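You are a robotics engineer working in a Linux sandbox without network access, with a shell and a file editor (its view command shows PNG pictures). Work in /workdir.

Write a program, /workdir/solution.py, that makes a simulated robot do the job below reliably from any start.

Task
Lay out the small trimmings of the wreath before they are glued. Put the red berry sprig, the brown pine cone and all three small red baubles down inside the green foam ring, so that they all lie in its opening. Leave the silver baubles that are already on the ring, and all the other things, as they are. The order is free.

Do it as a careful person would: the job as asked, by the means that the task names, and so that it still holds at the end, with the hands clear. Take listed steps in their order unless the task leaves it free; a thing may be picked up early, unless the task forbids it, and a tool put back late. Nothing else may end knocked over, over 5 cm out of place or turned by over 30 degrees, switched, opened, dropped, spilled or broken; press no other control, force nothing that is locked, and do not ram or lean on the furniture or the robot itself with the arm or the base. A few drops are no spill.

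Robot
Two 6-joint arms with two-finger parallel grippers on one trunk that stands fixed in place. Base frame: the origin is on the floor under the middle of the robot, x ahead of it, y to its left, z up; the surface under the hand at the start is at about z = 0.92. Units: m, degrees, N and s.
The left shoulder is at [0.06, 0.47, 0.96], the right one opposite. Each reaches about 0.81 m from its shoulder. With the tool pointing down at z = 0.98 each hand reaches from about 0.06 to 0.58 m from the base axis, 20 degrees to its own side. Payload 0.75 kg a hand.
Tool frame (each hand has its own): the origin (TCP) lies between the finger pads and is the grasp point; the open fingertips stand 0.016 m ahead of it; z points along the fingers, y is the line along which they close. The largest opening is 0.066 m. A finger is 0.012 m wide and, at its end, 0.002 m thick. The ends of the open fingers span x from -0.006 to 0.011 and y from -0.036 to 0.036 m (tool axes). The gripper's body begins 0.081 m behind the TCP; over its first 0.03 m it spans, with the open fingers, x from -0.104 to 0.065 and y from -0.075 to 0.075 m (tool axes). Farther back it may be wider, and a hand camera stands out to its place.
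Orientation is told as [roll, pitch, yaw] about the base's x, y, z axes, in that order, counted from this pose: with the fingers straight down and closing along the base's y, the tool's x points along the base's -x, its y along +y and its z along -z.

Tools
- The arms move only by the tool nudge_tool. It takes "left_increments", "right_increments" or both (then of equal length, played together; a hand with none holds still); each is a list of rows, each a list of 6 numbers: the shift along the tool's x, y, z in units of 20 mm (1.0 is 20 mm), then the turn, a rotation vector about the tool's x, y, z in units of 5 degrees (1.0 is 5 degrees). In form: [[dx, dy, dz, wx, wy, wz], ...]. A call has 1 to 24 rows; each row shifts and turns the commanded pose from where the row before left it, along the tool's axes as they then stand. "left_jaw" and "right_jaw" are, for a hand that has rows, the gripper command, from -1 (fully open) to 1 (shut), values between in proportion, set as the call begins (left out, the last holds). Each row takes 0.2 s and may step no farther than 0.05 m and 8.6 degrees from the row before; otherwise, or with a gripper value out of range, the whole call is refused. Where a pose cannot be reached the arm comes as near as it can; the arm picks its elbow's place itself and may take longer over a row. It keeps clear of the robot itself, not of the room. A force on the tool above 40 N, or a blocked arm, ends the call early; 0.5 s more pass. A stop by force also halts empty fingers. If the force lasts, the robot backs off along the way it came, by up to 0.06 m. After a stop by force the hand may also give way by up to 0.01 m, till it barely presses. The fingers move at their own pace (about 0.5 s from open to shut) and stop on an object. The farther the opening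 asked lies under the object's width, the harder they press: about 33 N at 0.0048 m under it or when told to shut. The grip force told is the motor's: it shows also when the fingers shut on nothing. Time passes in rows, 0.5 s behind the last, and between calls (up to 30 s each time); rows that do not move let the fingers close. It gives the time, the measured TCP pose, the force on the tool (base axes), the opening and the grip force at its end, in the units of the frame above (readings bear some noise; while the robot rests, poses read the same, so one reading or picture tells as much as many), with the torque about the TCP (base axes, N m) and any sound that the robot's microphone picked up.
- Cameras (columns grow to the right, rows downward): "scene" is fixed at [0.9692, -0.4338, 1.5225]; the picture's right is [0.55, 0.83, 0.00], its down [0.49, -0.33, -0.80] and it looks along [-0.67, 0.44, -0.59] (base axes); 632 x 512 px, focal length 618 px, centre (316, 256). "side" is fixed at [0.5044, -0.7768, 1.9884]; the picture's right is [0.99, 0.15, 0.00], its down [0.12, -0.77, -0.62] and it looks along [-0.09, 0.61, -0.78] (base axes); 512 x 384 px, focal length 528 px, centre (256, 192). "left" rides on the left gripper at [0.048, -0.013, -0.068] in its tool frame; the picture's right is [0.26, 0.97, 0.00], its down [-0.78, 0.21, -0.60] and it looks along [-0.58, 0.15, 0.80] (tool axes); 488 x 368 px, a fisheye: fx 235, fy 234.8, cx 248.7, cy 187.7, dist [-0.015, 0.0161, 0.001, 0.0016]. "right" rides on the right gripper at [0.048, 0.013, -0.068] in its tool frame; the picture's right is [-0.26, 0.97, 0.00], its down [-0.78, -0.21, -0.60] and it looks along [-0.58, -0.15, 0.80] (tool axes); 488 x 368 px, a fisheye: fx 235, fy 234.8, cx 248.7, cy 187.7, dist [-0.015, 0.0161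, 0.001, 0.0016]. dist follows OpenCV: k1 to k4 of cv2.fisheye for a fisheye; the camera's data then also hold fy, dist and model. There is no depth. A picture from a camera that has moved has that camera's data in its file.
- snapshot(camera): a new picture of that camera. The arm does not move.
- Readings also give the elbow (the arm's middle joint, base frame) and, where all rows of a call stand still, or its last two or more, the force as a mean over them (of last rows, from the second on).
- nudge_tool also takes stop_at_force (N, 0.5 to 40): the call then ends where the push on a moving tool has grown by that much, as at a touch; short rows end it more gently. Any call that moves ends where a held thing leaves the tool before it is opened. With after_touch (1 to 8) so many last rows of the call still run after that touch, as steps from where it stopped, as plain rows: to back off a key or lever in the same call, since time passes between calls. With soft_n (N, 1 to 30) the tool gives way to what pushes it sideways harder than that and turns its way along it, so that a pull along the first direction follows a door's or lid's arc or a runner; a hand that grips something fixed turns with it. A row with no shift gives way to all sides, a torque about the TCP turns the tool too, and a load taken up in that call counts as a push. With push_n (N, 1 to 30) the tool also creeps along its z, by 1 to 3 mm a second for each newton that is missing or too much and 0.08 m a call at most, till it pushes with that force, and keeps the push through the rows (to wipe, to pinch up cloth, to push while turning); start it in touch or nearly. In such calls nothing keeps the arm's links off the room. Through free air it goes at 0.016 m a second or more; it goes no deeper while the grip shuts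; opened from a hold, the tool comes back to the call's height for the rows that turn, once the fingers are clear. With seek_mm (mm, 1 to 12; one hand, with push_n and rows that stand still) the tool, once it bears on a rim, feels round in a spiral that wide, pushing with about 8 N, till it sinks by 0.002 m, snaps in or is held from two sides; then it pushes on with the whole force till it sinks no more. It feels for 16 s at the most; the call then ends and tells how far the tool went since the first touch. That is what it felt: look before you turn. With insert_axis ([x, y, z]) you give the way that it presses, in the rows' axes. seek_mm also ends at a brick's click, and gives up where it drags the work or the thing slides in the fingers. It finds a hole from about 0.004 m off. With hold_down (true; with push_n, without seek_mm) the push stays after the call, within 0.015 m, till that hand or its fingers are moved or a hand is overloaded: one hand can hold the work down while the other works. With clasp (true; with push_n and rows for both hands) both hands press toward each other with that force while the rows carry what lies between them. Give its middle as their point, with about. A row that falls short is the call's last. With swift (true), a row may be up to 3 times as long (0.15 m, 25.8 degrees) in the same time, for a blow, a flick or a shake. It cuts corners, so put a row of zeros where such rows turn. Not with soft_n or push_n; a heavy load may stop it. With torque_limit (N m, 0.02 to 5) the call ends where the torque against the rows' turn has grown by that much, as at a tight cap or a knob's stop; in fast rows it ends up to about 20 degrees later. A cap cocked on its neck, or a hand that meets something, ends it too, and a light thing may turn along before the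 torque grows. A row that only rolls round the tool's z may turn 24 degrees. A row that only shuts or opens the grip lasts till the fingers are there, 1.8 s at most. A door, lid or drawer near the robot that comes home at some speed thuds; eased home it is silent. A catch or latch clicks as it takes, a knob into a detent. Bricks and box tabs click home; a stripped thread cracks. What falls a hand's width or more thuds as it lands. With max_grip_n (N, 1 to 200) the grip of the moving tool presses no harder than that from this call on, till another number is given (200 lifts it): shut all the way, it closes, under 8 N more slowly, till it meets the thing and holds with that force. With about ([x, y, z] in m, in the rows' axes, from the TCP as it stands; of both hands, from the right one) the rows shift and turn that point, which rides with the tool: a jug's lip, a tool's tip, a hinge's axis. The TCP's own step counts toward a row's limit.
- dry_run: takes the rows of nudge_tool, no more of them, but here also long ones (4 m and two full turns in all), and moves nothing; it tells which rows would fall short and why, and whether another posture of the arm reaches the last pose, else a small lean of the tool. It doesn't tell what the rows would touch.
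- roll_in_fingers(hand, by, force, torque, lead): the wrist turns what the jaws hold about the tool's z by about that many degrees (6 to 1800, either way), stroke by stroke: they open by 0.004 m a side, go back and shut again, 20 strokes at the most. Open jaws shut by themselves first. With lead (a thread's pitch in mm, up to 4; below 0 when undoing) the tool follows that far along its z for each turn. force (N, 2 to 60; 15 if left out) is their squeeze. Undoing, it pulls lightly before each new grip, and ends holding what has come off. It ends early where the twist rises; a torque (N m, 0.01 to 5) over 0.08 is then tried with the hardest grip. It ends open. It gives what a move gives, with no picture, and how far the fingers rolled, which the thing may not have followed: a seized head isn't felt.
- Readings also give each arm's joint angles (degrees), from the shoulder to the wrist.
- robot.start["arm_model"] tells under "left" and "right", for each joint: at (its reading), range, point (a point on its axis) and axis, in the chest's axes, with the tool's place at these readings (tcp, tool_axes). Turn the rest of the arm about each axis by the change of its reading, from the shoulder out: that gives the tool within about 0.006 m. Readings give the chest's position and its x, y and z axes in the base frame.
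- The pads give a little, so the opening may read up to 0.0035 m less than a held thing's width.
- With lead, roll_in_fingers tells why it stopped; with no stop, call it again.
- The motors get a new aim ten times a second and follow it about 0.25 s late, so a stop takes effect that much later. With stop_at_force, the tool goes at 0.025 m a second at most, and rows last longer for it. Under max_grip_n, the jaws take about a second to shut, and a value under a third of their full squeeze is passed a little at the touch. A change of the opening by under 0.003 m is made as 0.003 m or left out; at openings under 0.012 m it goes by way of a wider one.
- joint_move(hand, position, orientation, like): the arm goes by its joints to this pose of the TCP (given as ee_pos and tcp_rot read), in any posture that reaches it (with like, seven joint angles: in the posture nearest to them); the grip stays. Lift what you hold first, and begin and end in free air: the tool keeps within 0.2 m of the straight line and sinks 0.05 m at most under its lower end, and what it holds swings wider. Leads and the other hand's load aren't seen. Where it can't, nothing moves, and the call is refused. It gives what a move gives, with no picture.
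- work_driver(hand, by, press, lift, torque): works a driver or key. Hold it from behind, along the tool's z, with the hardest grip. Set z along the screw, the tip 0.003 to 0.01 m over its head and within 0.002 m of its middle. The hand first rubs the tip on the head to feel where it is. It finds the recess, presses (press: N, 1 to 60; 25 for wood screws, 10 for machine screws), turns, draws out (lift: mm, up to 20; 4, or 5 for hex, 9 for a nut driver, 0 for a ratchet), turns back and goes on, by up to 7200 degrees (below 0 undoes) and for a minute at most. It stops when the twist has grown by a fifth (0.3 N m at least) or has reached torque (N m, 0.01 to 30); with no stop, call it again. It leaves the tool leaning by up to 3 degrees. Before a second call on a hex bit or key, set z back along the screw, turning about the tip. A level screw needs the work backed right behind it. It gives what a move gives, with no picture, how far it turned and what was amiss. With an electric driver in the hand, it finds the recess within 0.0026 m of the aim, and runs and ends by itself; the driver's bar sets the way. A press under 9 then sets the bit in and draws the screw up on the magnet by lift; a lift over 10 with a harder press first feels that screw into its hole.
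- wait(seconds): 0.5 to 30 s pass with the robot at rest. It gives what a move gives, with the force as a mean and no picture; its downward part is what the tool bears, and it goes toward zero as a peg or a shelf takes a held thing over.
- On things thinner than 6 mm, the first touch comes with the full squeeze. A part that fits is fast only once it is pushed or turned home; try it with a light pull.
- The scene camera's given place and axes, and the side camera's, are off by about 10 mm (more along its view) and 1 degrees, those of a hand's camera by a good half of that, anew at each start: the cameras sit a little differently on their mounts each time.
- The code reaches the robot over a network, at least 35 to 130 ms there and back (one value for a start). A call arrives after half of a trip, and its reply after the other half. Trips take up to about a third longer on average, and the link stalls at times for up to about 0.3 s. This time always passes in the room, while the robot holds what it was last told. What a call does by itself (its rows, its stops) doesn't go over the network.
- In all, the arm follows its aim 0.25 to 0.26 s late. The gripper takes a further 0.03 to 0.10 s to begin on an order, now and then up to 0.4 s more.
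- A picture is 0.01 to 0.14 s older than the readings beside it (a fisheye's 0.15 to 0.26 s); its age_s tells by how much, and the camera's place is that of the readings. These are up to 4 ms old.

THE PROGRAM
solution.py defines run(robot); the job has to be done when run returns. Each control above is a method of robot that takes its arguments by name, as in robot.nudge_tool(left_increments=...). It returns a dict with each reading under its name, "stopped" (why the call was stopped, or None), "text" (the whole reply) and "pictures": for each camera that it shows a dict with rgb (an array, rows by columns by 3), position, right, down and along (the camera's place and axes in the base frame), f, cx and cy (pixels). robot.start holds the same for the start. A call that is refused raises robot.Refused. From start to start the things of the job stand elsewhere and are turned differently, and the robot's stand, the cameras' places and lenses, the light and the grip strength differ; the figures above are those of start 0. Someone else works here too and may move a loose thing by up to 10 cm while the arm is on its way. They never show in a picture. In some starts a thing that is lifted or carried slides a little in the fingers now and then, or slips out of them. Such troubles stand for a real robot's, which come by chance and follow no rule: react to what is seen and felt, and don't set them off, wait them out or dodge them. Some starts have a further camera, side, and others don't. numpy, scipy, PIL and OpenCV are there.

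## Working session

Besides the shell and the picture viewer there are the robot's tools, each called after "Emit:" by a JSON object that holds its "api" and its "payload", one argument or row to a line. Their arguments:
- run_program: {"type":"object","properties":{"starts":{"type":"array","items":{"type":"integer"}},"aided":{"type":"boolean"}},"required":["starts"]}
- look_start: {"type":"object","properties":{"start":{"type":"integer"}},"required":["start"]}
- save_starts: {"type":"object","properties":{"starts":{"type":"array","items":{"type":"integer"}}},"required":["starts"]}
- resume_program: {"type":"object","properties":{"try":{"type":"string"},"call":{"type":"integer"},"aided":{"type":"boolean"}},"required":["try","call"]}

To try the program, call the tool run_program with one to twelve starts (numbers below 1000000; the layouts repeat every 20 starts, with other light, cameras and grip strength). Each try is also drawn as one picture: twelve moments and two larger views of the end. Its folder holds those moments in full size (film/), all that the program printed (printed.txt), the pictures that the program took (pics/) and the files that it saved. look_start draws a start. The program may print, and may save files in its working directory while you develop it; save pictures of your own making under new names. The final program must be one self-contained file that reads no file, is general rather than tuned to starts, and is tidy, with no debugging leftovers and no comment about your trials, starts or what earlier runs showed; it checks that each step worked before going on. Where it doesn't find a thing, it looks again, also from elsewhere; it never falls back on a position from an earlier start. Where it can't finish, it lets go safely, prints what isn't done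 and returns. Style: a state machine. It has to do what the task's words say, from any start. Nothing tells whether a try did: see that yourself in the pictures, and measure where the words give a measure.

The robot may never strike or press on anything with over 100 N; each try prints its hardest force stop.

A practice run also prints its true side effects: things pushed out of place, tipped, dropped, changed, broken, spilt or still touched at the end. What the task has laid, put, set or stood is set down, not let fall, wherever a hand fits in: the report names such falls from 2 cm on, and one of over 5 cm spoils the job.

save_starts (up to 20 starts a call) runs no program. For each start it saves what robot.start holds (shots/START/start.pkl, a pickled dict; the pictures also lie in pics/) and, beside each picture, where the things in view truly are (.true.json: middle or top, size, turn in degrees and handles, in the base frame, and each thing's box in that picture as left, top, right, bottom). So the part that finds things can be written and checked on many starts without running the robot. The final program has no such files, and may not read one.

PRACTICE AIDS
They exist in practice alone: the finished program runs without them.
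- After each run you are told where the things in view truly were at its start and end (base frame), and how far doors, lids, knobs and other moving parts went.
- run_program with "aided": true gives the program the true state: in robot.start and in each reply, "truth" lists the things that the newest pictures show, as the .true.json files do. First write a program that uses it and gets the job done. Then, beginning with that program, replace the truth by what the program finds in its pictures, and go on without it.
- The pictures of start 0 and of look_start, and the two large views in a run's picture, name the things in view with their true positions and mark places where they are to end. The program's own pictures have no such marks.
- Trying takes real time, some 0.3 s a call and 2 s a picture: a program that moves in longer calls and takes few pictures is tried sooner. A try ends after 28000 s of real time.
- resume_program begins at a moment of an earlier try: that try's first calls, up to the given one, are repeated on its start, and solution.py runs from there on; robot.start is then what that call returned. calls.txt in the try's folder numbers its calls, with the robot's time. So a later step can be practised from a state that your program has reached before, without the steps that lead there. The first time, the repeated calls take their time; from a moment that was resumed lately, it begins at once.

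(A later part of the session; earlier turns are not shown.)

```bash
cd /workdir && cat src/p1_geometry.py src/p2_calibration.py
```

```text
"""Lay the berry sprig, the pine cone and the three red baubles inside the foam ring.

The hands first survey the table. Matching the table's grain between all pictures calibrates
the cameras and the arms, so that things and hands are known in one frame. Each trimming is then
found, taken, carried and set down by a plan that keeps the hand clear of everything else.
"""
from dataclasses import dataclass
from enum import Enum, auto
from functools import cache

import cv2
import numpy as np
from scipy import ndimage
from scipy.optimize import least_squares, minimize
from scipy.spatial.transform import Rotation

HANDS = ("left", "right")
TABLE_Z = 0.92
UP = np.array([0.0, 0.0, 1.0])
TOOL_DOWN = np.diag([-1.0, 1.0, -1.0])
PAD = np.array([0.0025, 0.0, 0.0])          # middle of the finger pads, tool frame
TIP_Z = 0.016
FULL_OPENING = 0.066


# ---------------------------------------------------------------------------- geometry

def unit(v):
    return v / (np.linalg.norm(v, axis=-1, keepdims=True) + 1e-12)


def norm(v):
    return np.linalg.norm(v, axis=-1)


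def wrap(angle):
    return (angle + np.pi) % (2 * np.pi) - np.pi


def heading(angle):
    """Level unit vector(s) at the given angle(s) from the base's x."""
    return np.stack([np.cos(angle), np.sin(angle), np.zeros_like(angle)], -1)


def turn(rotvec):
    return Rotation.from_rotvec(rotvec).as_matrix()


def blur(image, sigma):
    return cv2.GaussianBlur(image.astype(np.float32), (0, 0), sigma)


def sample(image, uv, outside=0.0):
    """Bilinear look-up of a one-channel picture at pixel positions of any shape."""
    return ndimage.map_coordinates(image, [uv[..., 1], uv[..., 0]], order=1, cval=outside)


def axes_of(pose):
    """Tool axes of pose(s) [x, y, z, lean x, lean y, yaw]: the hand, pointing down, is turned
    by yaw, and its fingers then lean toward the lean vector by that vector's length."""
    pose = np.asarray(pose)
    flat = pose.reshape(-1, 6)
    lean = np.stack([flat[:, 4], -flat[:, 3], np.zeros(len(flat))], -1)
    axes = turn(lean) @ turn(flat[:, 5:] * UP) @ TOOL_DOWN
    return axes.reshape(pose.shape[:-1] + (3, 3))


def pose_of(position, axes, near_yaw):
    """Inverse of axes_of, with the yaw taken within half a turn of near_yaw."""
    along = axes[:, 2]
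    lean = unit(along[:2]) * np.arccos(np.clip(-along[2], -1, 1))
    level = turn([-lean[1], lean[0], 0.0]) @ axes @ TOOL_DOWN
    yaw = near_yaw + wrap(np.arctan2(level[1, 0], level[0, 0]) - near_yaw)
    return np.r_[position, lean, yaw]


def read_tool(reply, hand):
    axes = Rotation.from_euler("xyz", reply[hand + "_tcp_rot"], degrees=True).as_matrix()
    return np.array(reply[hand + "_ee_pos"], float), axes @ TOOL_DOWN


class Linkage:
    """The arm's geometry, elbow up."""

    def __init__(self, start, hand):
        model = start["arm_model"][hand]
        shoulder, elbow, wrist = (np.array(model["point"][i]) for i in (1, 3, 5))
        self.shoulder = shoulder + start["chest position"]
        self.side = np.sign(self.shoulder[1])
        self.upper, self.fore = norm(elbow - shoulder), norm(wrist - elbow)
        self.hand = norm(np.array(model["tcp"]) - wrist)
        self.reach = self.upper + self.fore

    def joints(self, position, axes):
        """Elbow and wrist for tool pose(s)."""
        wrist = position - self.hand * axes[..., 2]
        span = np.minimum(norm(wrist - self.shoulder), self.reach)[..., None]
        out = unit(wrist - self.shoulder)
        rise = unit(UP - out * out[..., 2:])
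        base = (span ** 2 + self.upper ** 2 - self.fore ** 2) / (2 * span)
        height = np.sqrt(np.maximum(self.upper ** 2 - base ** 2, 0))
        return self.shoulder + base * out + height * rise, wrist

    def screws(self, position, axes):
        """Axis and a point on it for each of the six joints."""
        elbow, wrist = self.joints(position, axes)
        level = unit(np.cross(UP, wrist - self.shoulder))
        forearm = unit(wrist - elbow)
        return [(UP, self.shoulder), (level, self.shoulder), (level, elbow), (forearm, wrist),
                (unit(np.cross(forearm, axes[:, 2])), wrist), (axes[:, 2], wrist)]

    def elevation(self, position, axes):
        """The shoulder joint's angle: how steeply the upper arm rises."""
        elbow, wrist = self.joints(position, axes)
        return np.arctan2(elbow[2] - self.shoulder[2], (elbow - self.shoulder) @ heading(self.bearing(wrist)))

    def elevated(self, position, axes, angle):
        """The tool's pose once the shoulder alone has risen by that angle."""
        rotation = turn(-angle * self.screws(position, axes)[1][0])
        return self.shoulder + rotation @ (position - self.shoulder), rotation @ axes

    def folded(self, position, axes, rise, bend):
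        """The tool's position, its axes kept, once the shoulder has risen and the elbow has bent."""
        (elbow, wrist), level = self.joints(position, axes), self.screws(position, axes)[1][0]
        arm = elbow - self.shoulder + turn(bend * level) @ (wrist - elbow)
        return self.shoulder + turn(-rise * level) @ arm + position - wrist

    def spare(self, position, axes):
        """How much farther the arm could stretch."""
        return self.reach - norm(position - self.hand * axes[..., 2] - self.shoulder)

    def bearing(self, point):
        offset = point[..., :2] - self.shoulder[:2]
        return np.arctan2(offset[..., 1], offset[..., 0])

    def pull_in(self, position, axes, spare):
        """Shift position(s) level toward the shoulder till that much reach is to spare."""
        offset = position - self.hand * axes[..., 2] - self.shoulder
        room = np.sqrt(np.maximum((self.reach - spare) ** 2 - offset[..., 2] ** 2, 0.01))
        excess = np.maximum(norm(offset[..., :2]) - room, 0)
        return position - excess[..., None] * unit(offset * [1, 1, 0])


class Camera:
    """A pinhole or fisheye lens at a place; the axes' columns are right, down and along."""

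    def __init__(self, lens, position, axes):
        self.lens, self.position, self.axes = lens, position, axes
        self.focal = np.array([lens["f"], lens.get("fy", lens["f"])])
        self.centre = np.array([lens["cx"], lens["cy"]])
        self.dist = lens.get("dist")

    def _stretch(self, angle):
        k, square = self.dist, angle * angle
        return 1 + square * (k[0] + square * (k[1] + square * (k[2] + square * k[3])))

    def project(self, points):
        local = (points - self.position) @ self.axes
        if self.dist is None:
            flat = local[..., :2] / np.maximum(local[..., 2:], 1e-3)
        else:
            radius = np.hypot(local[..., 0], local[..., 1]) + 1e-12
            angle = np.arctan2(radius, local[..., 2])
            flat = local[..., :2] * (angle * self._stretch(angle) / radius)[..., None]
        return flat * self.focal + self.centre

    def local_rays(self, uv):
        flat = (uv - self.centre) / self.focal
        if self.dist is None:
            return unit(np.concatenate([flat, np.ones_like(flat[..., :1])], -1))
        radius = norm(flat)[..., None]
        angle = radius
        for _ in range(5):
            angle = radius / self._stretch(angle)
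        return np.concatenate([unit(flat) * np.sin(angle), np.cos(angle)], -1)

    def land(self, local_rays, height):
        """Where rays, given in the camera's axes, meet a level plane."""
        rays = local_rays @ self.axes.T
        return self.position + rays * (height - self.position[2]) / np.minimum(rays[..., 2:], -1e-3)

    def hit(self, uv, height):
        return self.land(self.local_rays(uv), height)

    def spokes(self, centres, shape, count):
        """Vectors from the centre(s) of an ellipsoid to its outline as seen from here.

        The shape is the matrix that turns a unit sphere into the ellipsoid."""
        offset = (centres - self.position) @ np.linalg.inv(shape).T
        across = unit(np.cross(offset, self.axes[:, 1]))[..., None, :]
        angle = np.arange(count)[:, None] * 2 * np.pi / count
        spokes = across * np.cos(angle) + np.cross(unit(offset)[..., None, :], across) * np.sin(angle)
        return spokes @ shape.T / np.sqrt(np.maximum(1 - norm(offset) ** -2.0, 0.05))[..., None, None]


class Grid:
    """Square cells over the part of the table that the arms can work on."""
    LOW, HIGH = np.array([0.15, -0.72]), np.array([0.95, 0.66])

    def __init__(self, step):
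        self.step = step
        x, y = (np.arange(low, high, step) for low, high in zip(self.LOW, self.HIGH))
        self.xy = np.stack(np.meshgrid(x, y, indexing="ij"), -1)
        self.shape = self.xy.shape[:2]

    def points(self, height):
        return np.dstack([self.xy, np.full(self.shape, height)])

    def look_up(self, values, points):
        index = np.rint((points[..., :2] - self.LOW) / self.step).astype(int)
        return values[np.clip(index[..., 0], 0, self.shape[0] - 1),
                      np.clip(index[..., 1], 0, self.shape[1] - 1)]


COARSE, FINE = Grid(0.003), Grid(0.0015)


def finger_corners(opening, side):
    """Corners of one finger's convex hull in the tool frame."""
    return np.array([[PAD[0] + x, side * (opening / 2 + y), z]
                     for half, thick, z in ((0.006, 0.002, TIP_Z), (0.029, 0.028, -0.048))
                     for x in (-half, half) for y in (0.0, thick)])


# ---------------------------------------------------------------------------- calibration

class View:
    """One picture, with the readings that belong to it."""

    def __init__(self, name, picture, reply, links):
        self.name, self.lens = name, picture
        self.rgb = picture["rgb"].astype(np.float32)
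        left, _, right = np.linalg.svd(np.array([picture[k] for k in ("right", "down", "along")]).T)
        self.told = Camera(picture, np.array(picture["position"], float), left @ right)
        self.on_hand = name in HANDS
        if self.on_hand:
            self.opening = reply[name + "_grip_width"]
            self.tool = position, axes = read_tool(reply, name)
            self.screws = links[name].screws(position, axes)
            self.mount = Camera(picture, axes.T @ (self.told.position - position), axes.T @ self.told.axes)
        self.camera = self.told
        self.clear = np.ones(self.rgb.shape[:2], np.float32)     # 0 where the table is hidden


def table_grain(view, grid):
    """The table's grain seen from above, evened in contrast, and where it could be seen."""
    red, green = view.rgb[..., 0], view.rgb[..., 1]
    plain = ((view.rgb.max(-1) > 70) & (view.rgb.min(-1) < 250)
             & (red < 1.5 * green) & (green < 1.02 * red + 5))
    plain = cv2.erode((plain * view.clear).astype(np.uint8), np.ones((3, 3)))
    points = grid.points(TABLE_Z)
    u, v = np.moveaxis(view.camera.project(points).astype(np.float32), -1, 0)
    steep = unit(points - view.camera.position)[..., 2] < -0.35
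    seen = (cv2.remap(plain, u, v, cv2.INTER_NEAREST) * steep).astype(np.float32)
    smoothing = (0.8 if view.on_hand else 0.4) * grid.step / FINE.step
    shade = cv2.remap(blur(np.log(view.rgb.mean(-1) + 8), smoothing), u, v, cv2.INTER_LINEAR)

    def mean(values, sigma):
        return blur(values * seen, sigma) / (blur(seen, sigma) + 1e-3)

    grain = mean(shade, 0.9) - mean(shade, 5)
    return grain / np.sqrt(mean(grain ** 2, 8) + 0.015 ** 2) * seen, seen


def match_grain(first, second, grid, search, half=12):
    """Pairs of table points at which two views show the same patch of grain."""
    (patches, seen), (target, target_seen) = table_grain(first, grid), table_grain(second, grid)
    usable = (cv2.blur(seen, (2 * half + 1,) * 2) > 0.7) & (target_seen > 0)
    span = int(round(search / grid.step))
    edge, stride = half + span, int(round(0.018 / grid.step))
    target = np.pad(target, span)
    here, there = [], []
    for i in range(half, grid.shape[0] - half, stride):
        for j in range(half, grid.shape[1] - half, stride):
            if not usable[i, j]:
                continue
            fit = cv2.matchTemplate(target[i - half:i + edge + span + 1, j - half:j + edge + span + 1],
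                                    patches[i - half:i + half + 1, j - half:j + half + 1],
                                    cv2.TM_CCORR_NORMED)
            _, best, _, (b, a) = cv2.minMaxLoc(fit)
            if best < 0.5 or min(a, b) == 0 or max(a, b) == 2 * span:
                continue
            sides = np.array([[fit[a - 1, b], fit[a + 1, b]], [fit[a, b - 1], fit[a, b + 1]]])
            fraction = (sides[:, 1] - sides[:, 0]) / (2 * (2 * best - sides.sum(1)) + 1e-9)
            here.append(grid.xy[i, j])
            there.append(grid.xy[i, j] + grid.step * (np.array([a, b]) - span + fraction))
    if len(here) < 10:
        return None
    here, there = np.array(here), np.array(there)
    _, agree = cv2.findHomography(here, there, cv2.RANSAC, 1.2 * grid.step)
    if agree is None or agree.sum() < max(10, 0.15 * len(here)):
        return None
    keep = agree.ravel() > 0
    return [np.c_[points[keep], np.full(keep.sum(), TABLE_Z)] for points in (here, there)]


def finger_outline():
    """Points on the open fingers' outline, each with one along the edge and one outside it."""
    rows = []
    for side in (-1, 1):
        front = np.array([0.0074, side * FULL_OPENING / 2, 0.015])
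        back = front - [0.0098, 0, 0]
        edges = ((front, back - front, np.linspace(0.2, 0.8, 5), [0, -side, 0.3]),
                 (back, [-0.373, side * 0.104, -1], np.linspace(0.003, 0.03, 10), [-1, -side, 0]),
                 (front + [0, side * 0.002, 0], [0.191, side * 0.45, -1],
                  np.linspace(0.002, 0.024, 10), [1, 0, 0.5]))
        for origin, way, steps, outward in edges:
            for step in steps:
                point = origin + step * np.array(way)
                rows.append([point, point + 1e-3 * unit(np.array(way)), point + 1e-3 * np.array(outward)])
    return np.array(rows)


def find_mount_shift(views):
    """How far a hand's camera sits from its told place, from where the open fingers appear."""
    bright = np.max([view.rgb.mean(-1) for view in views], 0)
    outline, camera = finger_outline(), views[0].mount

    def edge_of(shift):
        point, along, outside = np.moveaxis(camera.project(outline - shift[..., None, None, :]), -2, 0)
        normal = unit((along - point)[..., ::-1] * [-1, 1])
        return point, normal * np.sign((normal * (outside - point)).sum(-1, keepdims=True))

    steps = np.arange(-0.021, 0.0211, 0.0015)
    shifts = np.stack(np.meshgrid(steps, steps, steps), -1).reshape(-1, 3)
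    point, normal = edge_of(shifts)
    shade = blur(np.log(bright + 15), 1.2)
    contrast = sample(shade, point + 3 * normal) - sample(shade, point - 3 * normal)
    shift = shifts[np.clip(contrast, -0.5, 1.2).mean(1).argmax()]
    across, smooth = np.arange(-6, 6.01, 0.25), blur(bright, 0.7)

    def misfit(trial, found):
        point, normal = edge_of(trial)
        return ((point - found) * normal).sum(1)

    for _ in range(3):
        point, normal = edge_of(shift)
        profile = sample(smooth, point[:, None] + across[:, None] * normal[:, None])
        found = point + across[np.gradient(profile, axis=1).argmax(1), None] * normal
        shift = least_squares(misfit, shift, loss="soft_l1", f_scale=0.5, x_scale=0.01, args=(found,)).x
    return shift


class Calibration:
    """Corrections to the told poses, fitted so that all pictures agree on the table's grain.

    A fixed camera has a shift and a turn. An arm has six joint offsets, a shift of its foot,
    and a shift and a turn of its camera's mount."""
    FIXED_SPREAD = np.array([0.015] * 3 + [0.018] * 3)
    ARM_SPREAD = np.array([0.02] * 3 + [0.05] * 3 + [0.003] * 3 + [0.008] * 3 + [0.009] * 3)

    def __init__(self, links, names):
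        self.links = links
        self.spread = {name: self.ARM_SPREAD if name in HANDS else self.FIXED_SPREAD for name in names}
        self.forget()

    def forget(self):
        self.values = {name: np.zeros(len(spread)) for name, spread in self.spread.items()}
        self.mount_shifts, self.pairs, self.fitted = {}, {}, False

    @staticmethod
    def _bend(position, axes, screws, values):
        turns = turn(np.array([axis for axis, _ in screws]) * values[:6, None])
        for (_, point), matrix in zip(screws[::-1], turns[::-1]):
            position, axes = point + matrix @ (position - point), matrix @ axes
        return position + values[6:9], axes

    def true_tool(self, hand, position, axes):
        """Where the tool is when it reads this pose."""
        return self._bend(position, axes, self.links[hand].screws(position, axes), self.values[hand])

    def reading_for(self, hand, position, axes):
        """What the tool reads when it is at this pose."""
        read_position, read_axes = position, axes
        for _ in range(4):
            at_position, at_axes = self.true_tool(hand, read_position, read_axes)
            read_position, read_axes = read_position + position - at_position, axes @ at_axes.T @ read_axes
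        return read_position, read_axes

    def mount(self, view, values=None):
        """A hand's camera in the frame of its tool."""
        values = self.values[view.name] if values is None else values
        return Camera(view.lens, view.mount.position + values[9:12], turn(values[12:]) @ view.mount.axes)

    def camera(self, view, values):
        if not view.on_hand:
            return Camera(view.lens, view.told.position + values[:3], turn(values[3:]) @ view.told.axes)
        (position, axes), mount = self._bend(*view.tool, view.screws, values), self.mount(view, values)
        return Camera(view.lens, position + axes @ mount.position, axes @ mount.axes)

    def place(self, views):
        for view in views:
            view.camera = self.camera(view, self.values[view.name])

    def link(self, first, second, grid, search):
        """Match two views and keep the matches; returns their number."""
        self.place((first, second))
        points = match_grain(first, second, grid, search)
        if points is None:
            self.pairs.pop((first, second), None)
            return 0
        self.pairs[first, second] = [unit((spots - view.camera.position) @ view.camera.axes)
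                                     for view, spots in zip((first, second), points)]
        return len(points[0])

    def see_fingers(self, hand, views):
        self.mount_shifts[hand] = (views[0].mount.position, find_mount_shift(views))

    def _misfits(self, values, names):
        """Gaps between matched table points, for all pairs with a camera among the names."""
        cameras, gaps = {}, {}
        for views, rays in self.pairs.items():
            if views[0].name in names or views[1].name in names:
                for view in views:
                    if view not in cameras:
                        cameras[view] = self.camera(view, values[view.name])
                spots = [cameras[view].land(ray, TABLE_Z) for view, ray in zip(views, rays)]
                gaps[views] = (spots[0] - spots[1])[:, :2]
        return gaps

    def _priors(self, values):
        rows = [values[name] / spread for name, spread in self.spread.items()]
        tips = PAD + TIP_Z * UP
        for hand, (told, shift) in self.mount_shifts.items():
            fitted = (tips - told - values[hand][9:12]) @ turn(values[hand][12:])
            rows.append((fitted - (tips - told - shift)) / 0.0004)
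        return np.concatenate(rows)

    def solve(self, tolerances, names=None):
        """One robust Gauss-Newton step for each tolerance, on the named cameras' corrections."""
        names = names or list(self.values)
        for tolerance in tolerances:
            gaps = self._misfits(self.values, names)
            weights = {views: 1 / np.sqrt((1 + (norm(gap)[:, None] / tolerance) ** 2) ** 2
                                          * (1 + len(gap) / 30)) / 0.001
                       for views, gap in gaps.items()}

            def stack(values, changed):
                moved = {**gaps, **self._misfits(values, changed)}
                return np.concatenate([(moved[views] * weight).ravel() for views, weight in weights.items()]
                                      + [self._priors(values)])

            now, columns = stack(self.values, ()), []
            for name in names:
                for nudge in np.eye(len(self.values[name])) * 1e-6:
                    columns.append((stack({**self.values, name: self.values[name] + nudge}, (name,)) - now) / 1e-6)
            step = np.linalg.lstsq(np.array(columns).T, -now, rcond=None)[0]
            for name in names:
                count = len(self.values[name])
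                self.values[name], step = self.values[name] + step[:count], step[count:]

    def agreeing(self, name):
        """Number of this camera's matches that the corrections explain."""
        return sum(int((norm(gap) < 0.003).sum()) for gap in self._misfits(self.values, (name,)).values())

    def survey(self, views):
        """Fit all corrections to views of the fixed cameras and of both hands, open."""
        fixed = [view for view in views if not view.on_hand]
        pairs = [(a, b) for a in views for b in fixed if a.on_hand or fixed.index(a) > fixed.index(b)]
        by_hand = {hand: [view for view in views if view.name == hand] for hand in HANDS}
        for hand, own in by_hand.items():
            self.see_fingers(hand, own)
            pairs += list(zip(own[1:], own))
        pairs.append((by_hand["left"][-1], by_hand["right"][-1]))
        for grid, search, tolerances in ((COARSE, 0.09, (1.0, 0.03, 0.01, 0.005, 0.003)),
                                         (FINE, 0.012, (0.005, 0.002, 0.002))):
            for first, second in pairs:
                self.link(first, second, grid, search)
            self.solve(tolerances)
        self.fitted = all(self.agreeing(hand) > 100 for hand in HANDS)
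        if not self.fitted:
            self.forget()
        self.place(views)

    def refine(self, view, reference):
        """Improve an arm's corrections with one more picture of its camera."""
        if self.link(view, reference, FINE, 0.009):
            self.solve((0.003,), [view.name])
        self.place([view])
```

```bash
cd /workdir && cat src/p3_perception.py
```

```text
# ---------------------------------------------------------------------------- perception

@dataclass(frozen=True)
class Kind:
    """A sort of trimming; its frame has its origin at the grasp point and x along its length."""
    name: str
    count: int
    height: float           # of the grasp point over the table
    width: float            # between the fingers
    least_width: float      # under which the fingers are empty
    opening: float          # of the fingers before the grasp
    twist: float            # how far the fingers may be turned from square
    body: tuple             # spheres (x, y, z, radius) that cover it


BAUBLE = Kind("red bauble", 3, 0.0175, 0.035, 0.022, 0.054, np.pi,
              ((0, 0, 0, 0.0175), (0, 0, 0.02, 0.005)))
CONE = Kind("pine cone", 1, 0.019, 0.040, 0.018, 0.062, np.radians(30),
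            ((-0.009, 0, 0, 0.02), (0.009, 0, 0, 0.02), (-0.05, 0, 0.012, 0.002), (0.05, 0, 0.012, 0.002)))
SPRIG = Kind("berry sprig", 1, 0.010, 0.025, 0.002, 0.050, np.radians(8),
             ((0, 0, 0, 0.013), (-0.022, 0, 0.002, 0.019), (-0.042, 0, 0.002, 0.015),
              (0.03, 0, -0.003, 0.003), (0.05, 0, -0.004, 0.003), (0.072, 0, -0.005, 0.003)))
KINDS = (BAUBLE, CONE, SPRIG)
NO_SPHERES = np.zeros((0, 4))
PLAIN, FAINT = 0.62, 0.4    # least scores of a sighting that finds a thing, and of one that only confirms it


@dataclass(eq=False)
class Trimming:
    kind: Kind
    centre: np.ndarray
    yaw: float = 0.0
    score: float = 1.0
    doubt: float = 1.0      # how far off its centre may be
    handled: int = 0        # how often it has been set down

    def spheres(self):
        body = np.array(self.kind.body)
        return np.c_[self.centre + body[:, :3] @ turn(self.yaw * UP).T, body[:, 3]]

    def turn_from(self, yaw):
        """How far it is turned from that yaw, as far as its shape tells."""
        return {BAUBLE: 0.0, CONE: wrap(2 * (self.yaw - yaw)) / 2, SPRIG: wrap(self.yaw - yaw)}[self.kind]

    def merge(self, sightings):
        """Take the mean of what was known and of the sightings, each by its worth."""
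        group = [self, *sightings]
        weights = np.array([thing.doubt for thing in group]) ** -2
        self.centre = np.average([thing.centre for thing in group], 0, weights)
        self.yaw += np.average([thing.turn_from(self.yaw) for thing in group], 0, weights)
        self.doubt = min(thing.doubt for thing in group)


@dataclass
class Ring:
    centre: np.ndarray
    radius: float
    TUBE = 0.016

    def spheres(self, count=60):
        line = self.centre + self.radius * heading(np.arange(count) * 2 * np.pi / count)
        return np.c_[line, np.full(count, self.TUBE)]

    def encloses(self, thing):
        """Whether the thing lies in the ring's opening; a thin wire may reach over the foam."""
        spheres = thing.spheres()
        spheres = spheres[spheres[:, 3] > 0.0025]
        return (norm(spheres[:, :2] - self.centre[:2]) + spheres[:, 3]).max() < self.radius - self.TUBE + 0.004


def table_pixels(view):
    """Colours of the picture where the middle of the table lies."""
    cells = COARSE.points(TABLE_Z)[(np.abs(COARSE.xy - [0.55, 0.0]) < [0.25, 0.35]).all(-1)]
    uv = view.camera.project(cells[::3])
    columns, rows = np.rint(uv[sample(view.clear, uv) > 0.99]).astype(int).T
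    return view.rgb[rows, columns]


def colour_cast(views):
    """The table's colour in one camera, as logarithms over its green."""
    pixels = np.concatenate([table_pixels(view) for view in views] + [[[200, 175, 145]]])
    pixels = pixels[(pixels.max(1) < 240) & (pixels.min(1) > 70)]
    return np.median(np.log(pixels / pixels[:, 1:2]), 0)


def colours(view, cast):
    """Masks of the red, green and brown pixels, judged against the table's own colour."""
    shade, top = np.log(view.rgb + 8) - cast, view.rgb.max(-1)
    redness, yellowness = shade[..., 0] - shade[..., 1], shade[..., 1] - shade[..., 2]
    lightness = view.rgb[..., 1] / np.percentile(np.r_[table_pixels(view)[:, 1], 170], 70)
    red = (redness - 0.7 * np.maximum(yellowness, 0) > 0.46) & (top > 35)
    green = (yellowness - 2 * redness > 0.3) & (redness < -0.02) & (top > 35) & (top < 243)
    brown = (redness > 0.1) & (lightness < 0.45 + redness) & ~red
    return red.astype(np.float32), green.astype(np.float32), brown.astype(np.float32)


def blot(mask, outlines):
    """Zero the mask inside the hull of each outline."""
    for outline in outlines:
        cv2.fillConvexPoly(mask, cv2.convexHull(np.clip(np.rint(outline), -4000, 4000).astype(np.int32)), 0)
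    return mask


def sphere_outlines(camera, spheres, margin):
    return [camera.project(sphere[:3] + camera.spokes(sphere[:3], (sphere[3] + margin) * np.eye(3), 20))
            for sphere in spheres if (sphere[:3] - camera.position) @ camera.axes[:, 2] > 0]


def mask_hidden(view, calibration, globes=()):
    """Mark what the hand's own fingers, the lens's rim and the large baubles hide."""
    view.clear[:] = 1
    blot(view.clear, sphere_outlines(view.camera, globes, 0.003))
    if view.on_hand:
        mount = calibration.mount(view)
        for side in (-1, 1):
            corners = finger_corners(view.opening, side)
            edges = corners[:, None, None] + np.linspace(0, 1, 5)[:, None] * (corners - corners[:, None])[:, :, None]
            blot(view.clear, [mount.project(edges.reshape(-1, 3))])
        rows, columns = np.indices(view.clear.shape)
        view.clear[norm(np.dstack([columns, rows]) - mount.centre) > 1.03 * mount.focal[0]] = 0
        view.clear[:] = cv2.erode(view.clear, np.ones((5, 5)))


def from_above(view, mask, grid, height):
    """A picture's mask, drawn on the grid at that height over the table."""
    points = grid.points(TABLE_Z + height)
    u, v = np.moveaxis(view.camera.project(points).astype(np.float32), -1, 0)
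    return cv2.remap(mask, u, v, cv2.INTER_LINEAR) * (unit(points - view.camera.position)[..., 2] < -0.4)


def peaks(points, scores, least, spacing, most=8):
    """Indices of the best scores that lie at least that far from each other."""
    found, scores = [], scores.copy()
    while len(found) < most and len(scores) and scores.max() >= least:
        found.append(scores.argmax())
        scores[norm(points - points[found[-1]]) < spacing] = -np.inf
    return found


def silhouette(view, mask, centres, shape):
    """How well the mask fills the ellipsoid(s) and ends at the outline: 1 at best."""
    spokes = view.camera.spokes(centres, shape, 20)
    means = []
    for scales in ((0.4, 0.7, 0.9), (1.1, 1.3)):
        uv = view.camera.project(centres[:, None, None] + np.array(scales)[:, None, None] * spokes[:, None])
        seen = sample(view.clear, uv)
        means.append(((sample(mask, uv) * seen).sum((1, 2)) / (seen.sum((1, 2)) + 1e-6), seen.mean((1, 2))))
    (inside, inside_seen), (outside, outside_seen) = means
    return (inside - outside) * np.clip(np.minimum(inside_seen, outside_seen) / 0.6, 0, 1)


def best_spot(points, scores, index, slack=0.08):
    """Middle of the top of the scores' peak at that index."""
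    weights = np.maximum(scores - scores[index] + slack, 0) * (norm(points - points[index]) < 0.008)
    return weights @ points / weights.sum()


def find_baubles(view, red):
    points = FINE.points(TABLE_Z + BAUBLE.height)[blur(from_above(view, red, FINE, BAUBLE.height), 4) > 0.45]
    scores = silhouette(view, red, points, BAUBLE.height * np.eye(3))
    return [Trimming(BAUBLE, best_spot(points, scores, index), score=scores[index])
            for index in peaks(points, scores, PLAIN, 0.028)]


def find_cones(view, brown):
    brown = cv2.morphologyEx(brown, cv2.MORPH_CLOSE, np.ones((5, 5) if view.on_hand else (3, 3)))
    above = from_above(view, brown * view.clear, COARSE, CONE.height)
    stands_out = (blur(above, 3) - blur(above, 12)).ravel()
    cells, yaws, cones = COARSE.points(TABLE_Z + CONE.height).reshape(-1, 3), np.radians(np.arange(0, 180, 15)), []
    for cell in cells[peaks(cells, stands_out, 0.2, 0.04)]:
        points = FINE.points(cell[2])[norm(FINE.xy - cell[:2]) < 0.012]
        scores = np.array([silhouette(view, brown, points, turn(yaw * UP) * [0.027, 0.019, 0.019]) for yaw in yaws])
        centre = best_spot(points, scores.max(0), scores.max(0).argmax())
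        around = view.camera.project(centre + view.camera.spokes(centre, 0.038 * np.eye(3), 40))
        score = scores.max() - sample(brown * view.clear, around).mean()
        if score > FAINT:
            cones.append(Trimming(CONE, centre, np.angle(scores.max(1) @ np.exp(2j * yaws)) / 2, score))
    return cones


def find_sprigs(view, red, green):
    """A sprig is a loose cluster of red with leaves beside it; it is taken where they are widest."""
    berries, leaves = (from_above(view, mask * view.clear, FINE, SPRIG.height) for mask in (red, green))
    cells, sprigs = FINE.points(TABLE_Z + SPRIG.height).reshape(-1, 3), []
    density, leafiness = blur(berries, 7).ravel(), blur(leaves, 4).ravel()

    def middle(mask, point, radius):
        for _ in range(3):
            near = norm(cells - point) < radius
            weights = mask.ravel()[near] + 1e-9
            point = weights @ cells[near] / weights.sum()
        return point

    for index in peaks(cells, density, 0.1, 0.04):
        cluster = middle(berries, cells[index], 0.028)
        beside = leafiness * (np.abs(norm(cells - cluster) - 0.04) < 0.012)
        if beside.max() > 0.15 and density[index] < 0.8:
            foliage = middle(leaves, cells[beside.argmax()], 0.02)
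            yaw = np.arctan2(*(foliage - cluster)[1::-1])
            score = min(1.0, 0.35 + 3 * density[index], 0.35 + 2 * beside.max())
            sprigs.append(Trimming(SPRIG, foliage - 0.005 * heading(yaw), yaw, score))
    return sprigs


def clear_share(view, thing):
    """How much of the thing's surroundings the view shows."""
    outline = thing.centre + view.camera.spokes(thing.centre, 0.022 * np.eye(3), 12)
    return sample(view.clear, view.camera.project(outline)).mean()


def shows(view, thing, within=0.35):
    """Whether the view would show the thing plainly if it lay where it was last seen."""
    sight = view.camera.position - thing.centre
    return norm(sight) < within and unit(sight)[2] > 0.55 and clear_share(view, thing) > 0.999


def find_trimmings(view, cast, ring):
    red, green, brown = colours(view, cast)
    baubles = find_baubles(view, red)
    for bauble in baubles:
        outlines = sphere_outlines(view.camera, bauble.spheres(), 0.004)
        blot(red, outlines)
        blot(brown, outlines)
    blot(green, sphere_outlines(view.camera, ring.spheres(), 0.007))
    found = baubles + find_cones(view, brown) + find_sprigs(view, red, green)
    for thing in found:
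        sight = view.camera.position - thing.centre
        thing.doubt = ((0.0007 + norm(sight) / view.camera.focal[0]) / unit(sight)[2] ** 2
                       / max(clear_share(view, thing), 0.4) ** 3 / min(thing.score / 0.8, 1) ** 2)
    return found


def find_ring(views, casts):
    """The circle on which the views' green lies, or None."""
    greens = [from_above(view, colours(view, casts[view.name])[1] * view.clear, COARSE, Ring.TUBE) for view in views]
    green = np.sum(greens, 0) / np.maximum(np.sum([from_above(view, view.clear, COARSE, Ring.TUBE)
                                                   for view in views], 0), 1)
    distance = COARSE.step * np.hypot(*np.mgrid[-75:76, -75:76])
    best, circle = 0.25, None
    for radius in np.arange(0.11, 0.21, 0.006):
        band = np.abs(distance - radius) < 0.01
        votes = cv2.filter2D(green, -1, (band / band.sum()).astype(np.float32), borderType=cv2.BORDER_CONSTANT)
        if votes.max() > best:
            best, circle = votes.max(), np.r_[COARSE.xy.reshape(-1, 2)[votes.argmax()], radius]
    if circle is None:
        return None
    for _ in range(3):
        near = np.abs(norm(COARSE.xy - circle[:2]) - circle[2]) < 0.03
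        circle = least_squares(lambda c: (norm(COARSE.xy[near] - c[:2]) - c[2]) * green[near], circle).x
    return Ring(np.r_[circle[:2], TABLE_Z + Ring.TUBE], circle[2])


def edge_directions(view, tolerance):
    """Thin edges as vectors of their doubled angle, so that opposite edges agree, spread sideways."""
    shade = 1000 * blur(np.log(view.rgb + 20), 1.0)
    across, down = np.gradient(shade, axis=1), np.gradient(shade, axis=0)
    edges = cv2.Canny(across.astype(np.int16), down.astype(np.int16), 10, 25, L2gradient=True) > 0
    doubled = ((across + 1j * down) ** 2).sum(-1)
    sigma = tolerance * view.camera.focal[0] / (view.camera.position[2] - TABLE_Z)
    field = doubled / (np.abs(doubled) + 30 ** 2) * edges * view.clear * 2.5 * sigma
    return blur(field.real, sigma) + 1j * blur(field.imag, sigma)


def roundness(views, fields, centres, radius):
    """How well edges follow the outline of sphere(s) in all the views."""
    total, seen = 0.0, 0.0
    for view, edges in zip(views, fields):
        uv = view.camera.project(centres[:, None] + view.camera.spokes(centres, radius * np.eye(3), 24))
        outward = unit(uv - uv.mean(1, keepdims=True)) @ [1, 1j]
        total += (sample(edges, uv) * outward.conj() ** 2).real.mean(1)
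        seen += sample(view.clear, uv).mean(1)
    return total / (seen + 1.5)


def find_globes(views):
    """The large baubles, as rows of (x, y, z, radius)."""
    rough, sharp = ([edge_directions(view, tolerance) for view in views] for tolerance in (0.004, 0.0015))
    cells = COARSE.xy[::3, ::3].reshape(-1, 2)
    spheres, scores = [], []
    for radius in (0.039, 0.048):
        for lift in (0.003, 0.016, 0.029):
            centres = np.c_[cells, np.full(len(cells), TABLE_Z + radius + lift)]
            spheres.append(np.c_[centres, np.full(len(cells), radius)])
            scores.append(roundness(views, rough, centres, radius))
    spheres, scores, fits = np.concatenate(spheres), np.concatenate(scores), []
    for sphere in spheres[peaks(spheres, scores, 0.06, 0.04, most=24)]:
        fits.append(minimize(lambda s: -roundness(views, sharp, s[None, :3], s[3])[0], sphere, method="Nelder-Mead",
                             options=dict(initial_simplex=sphere + 0.004 * np.eye(5, 4), xatol=5e-4, maxfev=120)))
    spheres, scores = np.array([fit.x for fit in fits]).reshape(-1, 4), np.array([-fit.fun for fit in fits])
    return spheres[peaks(spheres, scores, 0.31, 0.06, most=24)]


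def disc(radius):
    size = 2 * int(round(radius / FINE.step)) + 1
    return cv2.getStructuringElement(cv2.MORPH_ELLIPSE, (size, size))


def map_table(views, known):
    """Masks of the table's top, and of the clutter on it besides the known spheres.

    The top is bare where the views agree on its grain; it is lighter than the floor."""
    for view in views:
        blot(view.clear, sphere_outlines(view.camera, known, 0.003))
    grains, seen = np.moveaxis(np.array([table_grain(view, FINE) for view in views]), 1, 0)
    energy = (grains ** 2).sum(0)
    agreement = blur(grains.sum(0) ** 2 - energy, 5) / (blur(np.maximum(seen.sum(0) - 1, 0) * energy, 5) + 0.05)
    lights = [view.rgb[..., 1] > 0.5 * np.median(np.r_[table_pixels(view)[:, 1], 170]) for view in views]
    lightness = (sum(from_above(view, view.clear * light, FINE, 0) for view, light in zip(views, lights))
                 / (sum(from_above(view, view.clear, FINE, 0) for view in views) + 0.3))

    def main_part(mask, rim):
        mask = cv2.morphologyEx(mask.astype(np.uint8), cv2.MORPH_OPEN, disc(0.009))
        for sphere in known:
            mask[norm(FINE.xy - sphere[:2]) < sphere[3] + rim] = 1
        labels, _ = ndimage.label(cv2.morphologyEx(mask, cv2.MORPH_CLOSE, disc(0.009)))
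        return mask, labels == np.bincount(labels.ravel(), mask.ravel()).argmax()

    bare, largest = main_part(agreement > 0.25, 0.012)
    hull = cv2.erode(1 - blot(np.ones_like(bare), [np.argwhere(largest)[:, ::-1]]), disc(0.018))
    top = ndimage.binary_fill_holes(main_part((agreement > 0.25) & (lightness > 0.7), 0.004)[1])
    return top, cv2.morphologyEx(hull & ~bare & 1, cv2.MORPH_OPEN, disc(0.021))


def best_supported(views, sightings, kind):
    """The things of this kind on which the most pictures agree, and a fair share of those that could."""
    own = [thing for thing in sightings if thing.kind is kind and thing.score > PLAIN]
    centres = np.array([thing.centre for thing in own]).reshape(-1, 3)
    agree = norm(centres[:, None] - centres) < (0.005 if kind is BAUBLE else 0.008)
    support = agree @ np.array([thing.score - 0.5 for thing in own])
    things = []
    for index in peaks(centres, support, 0.25, 0.028, kind.count):
        best, *rest = sorted((own[i] for i in np.flatnonzero(agree[index])), key=lambda thing: thing.doubt)
        best.merge([thing for thing in rest if abs(thing.turn_from(best.yaw)) < 0.6])
        if len(rest) + 1 > 0.4 * sum(shows(view, best, np.inf) for view in views):
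            things.append(best)
    return things


class Table:
    """What is known of the table and of the things on it."""
    CLUTTER_HEIGHT = 0.052

    def __init__(self, views, calibration):
        self.calibration = calibration
        for view in views:
            mask_hidden(view, calibration)
        self.globes = find_globes(views)
        for view in views:
            mask_hidden(view, calibration, self.globes)
        self.casts = {name: colour_cast([view for view in views if view.name == name])
                      for name in calibration.values}
        self.ring = find_ring(views, self.casts)
        if self.ring is None:
            return
        sightings = [thing for view in views for thing in self.sightings(view)]
        self.things = [thing for kind in KINDS for thing in best_supported(views, sightings, kind)]
        self.fixtures = np.vstack([self.ring.spheres(), self.globes])
        top, clutter = map_table(views, np.vstack([self.fixtures, self.spheres()]))
        self.inland = FINE.step * ndimage.distance_transform_edt(top)       # how far from the top's edge
        clutter[norm(FINE.xy - self.ring.centre[:2]) < self.ring.radius + 0.04] = 0
        for globe in self.globes[norm(self.globes[:, :2] - self.ring.centre[:2]) > self.ring.radius + 0.1]:
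            clutter[norm(FINE.xy - globe[:2]) < globe[3] + 0.016] = 1       # the box that holds it
        cells = FINE.xy[::8, ::8][cv2.erode(clutter, disc(0.009))[::8, ::8] > 0]
        self.clutter = np.c_[cells, np.tile([TABLE_Z + self.CLUTTER_HEIGHT - 0.012, 0.012], (len(cells), 1))]

    def spheres(self, without=()):
        """The trimmings as spheres."""
        return np.vstack([NO_SPHERES] + [thing.spheres() for thing in self.things if thing not in without])

    def obstacles(self, without=()):
        """The same, but a bauble outside the ring counts as larger: a touch would send it rolling."""
        loose = [thing.spheres() + [0, 0, 0, 0.005] for thing in self.outside()
                 if thing.kind is BAUBLE and thing not in without]
        return np.vstack([self.spheres(without), *loose])

    def sightings(self, view):
        mask_hidden(view, self.calibration, self.globes)
        return find_trimmings(view, self.casts[view.name], self.ring)

    def outside(self):
        return [thing for thing in self.things if not self.ring.encloses(thing)]

    def ring_moved(self, view):
        mask_hidden(view, self.calibration, self.globes)
        ring = find_ring([view], self.casts)
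        return ring is not None and norm(ring.centre - self.ring.centre) > 0.015

    def update(self, view):
        """Follow the trimmings in a new picture; returns those that it shows."""
        sightings, seen = self.sightings(view), []
        for reach, least in ((0.02, 0.0), (0.13, 0.7)):
            for thing in self.things:
                near = [other for other in sightings if other.kind is thing.kind and other.score > least
                        and norm(other.centre - thing.centre) < reach]
                if thing not in seen and near and (reach < 0.03 or shows(view, thing)):
                    other = max(near, key=lambda other: other.score)
                    sightings.remove(other)
                    seen.append(thing)
                    if norm(other.centre - thing.centre) > 0.005 + 2 * other.doubt:
                        thing.doubt = 1.0
                    thing.merge([other])
        self.things = [thing for thing in self.things if thing in seen or not shows(view, thing)]
        return seen
```

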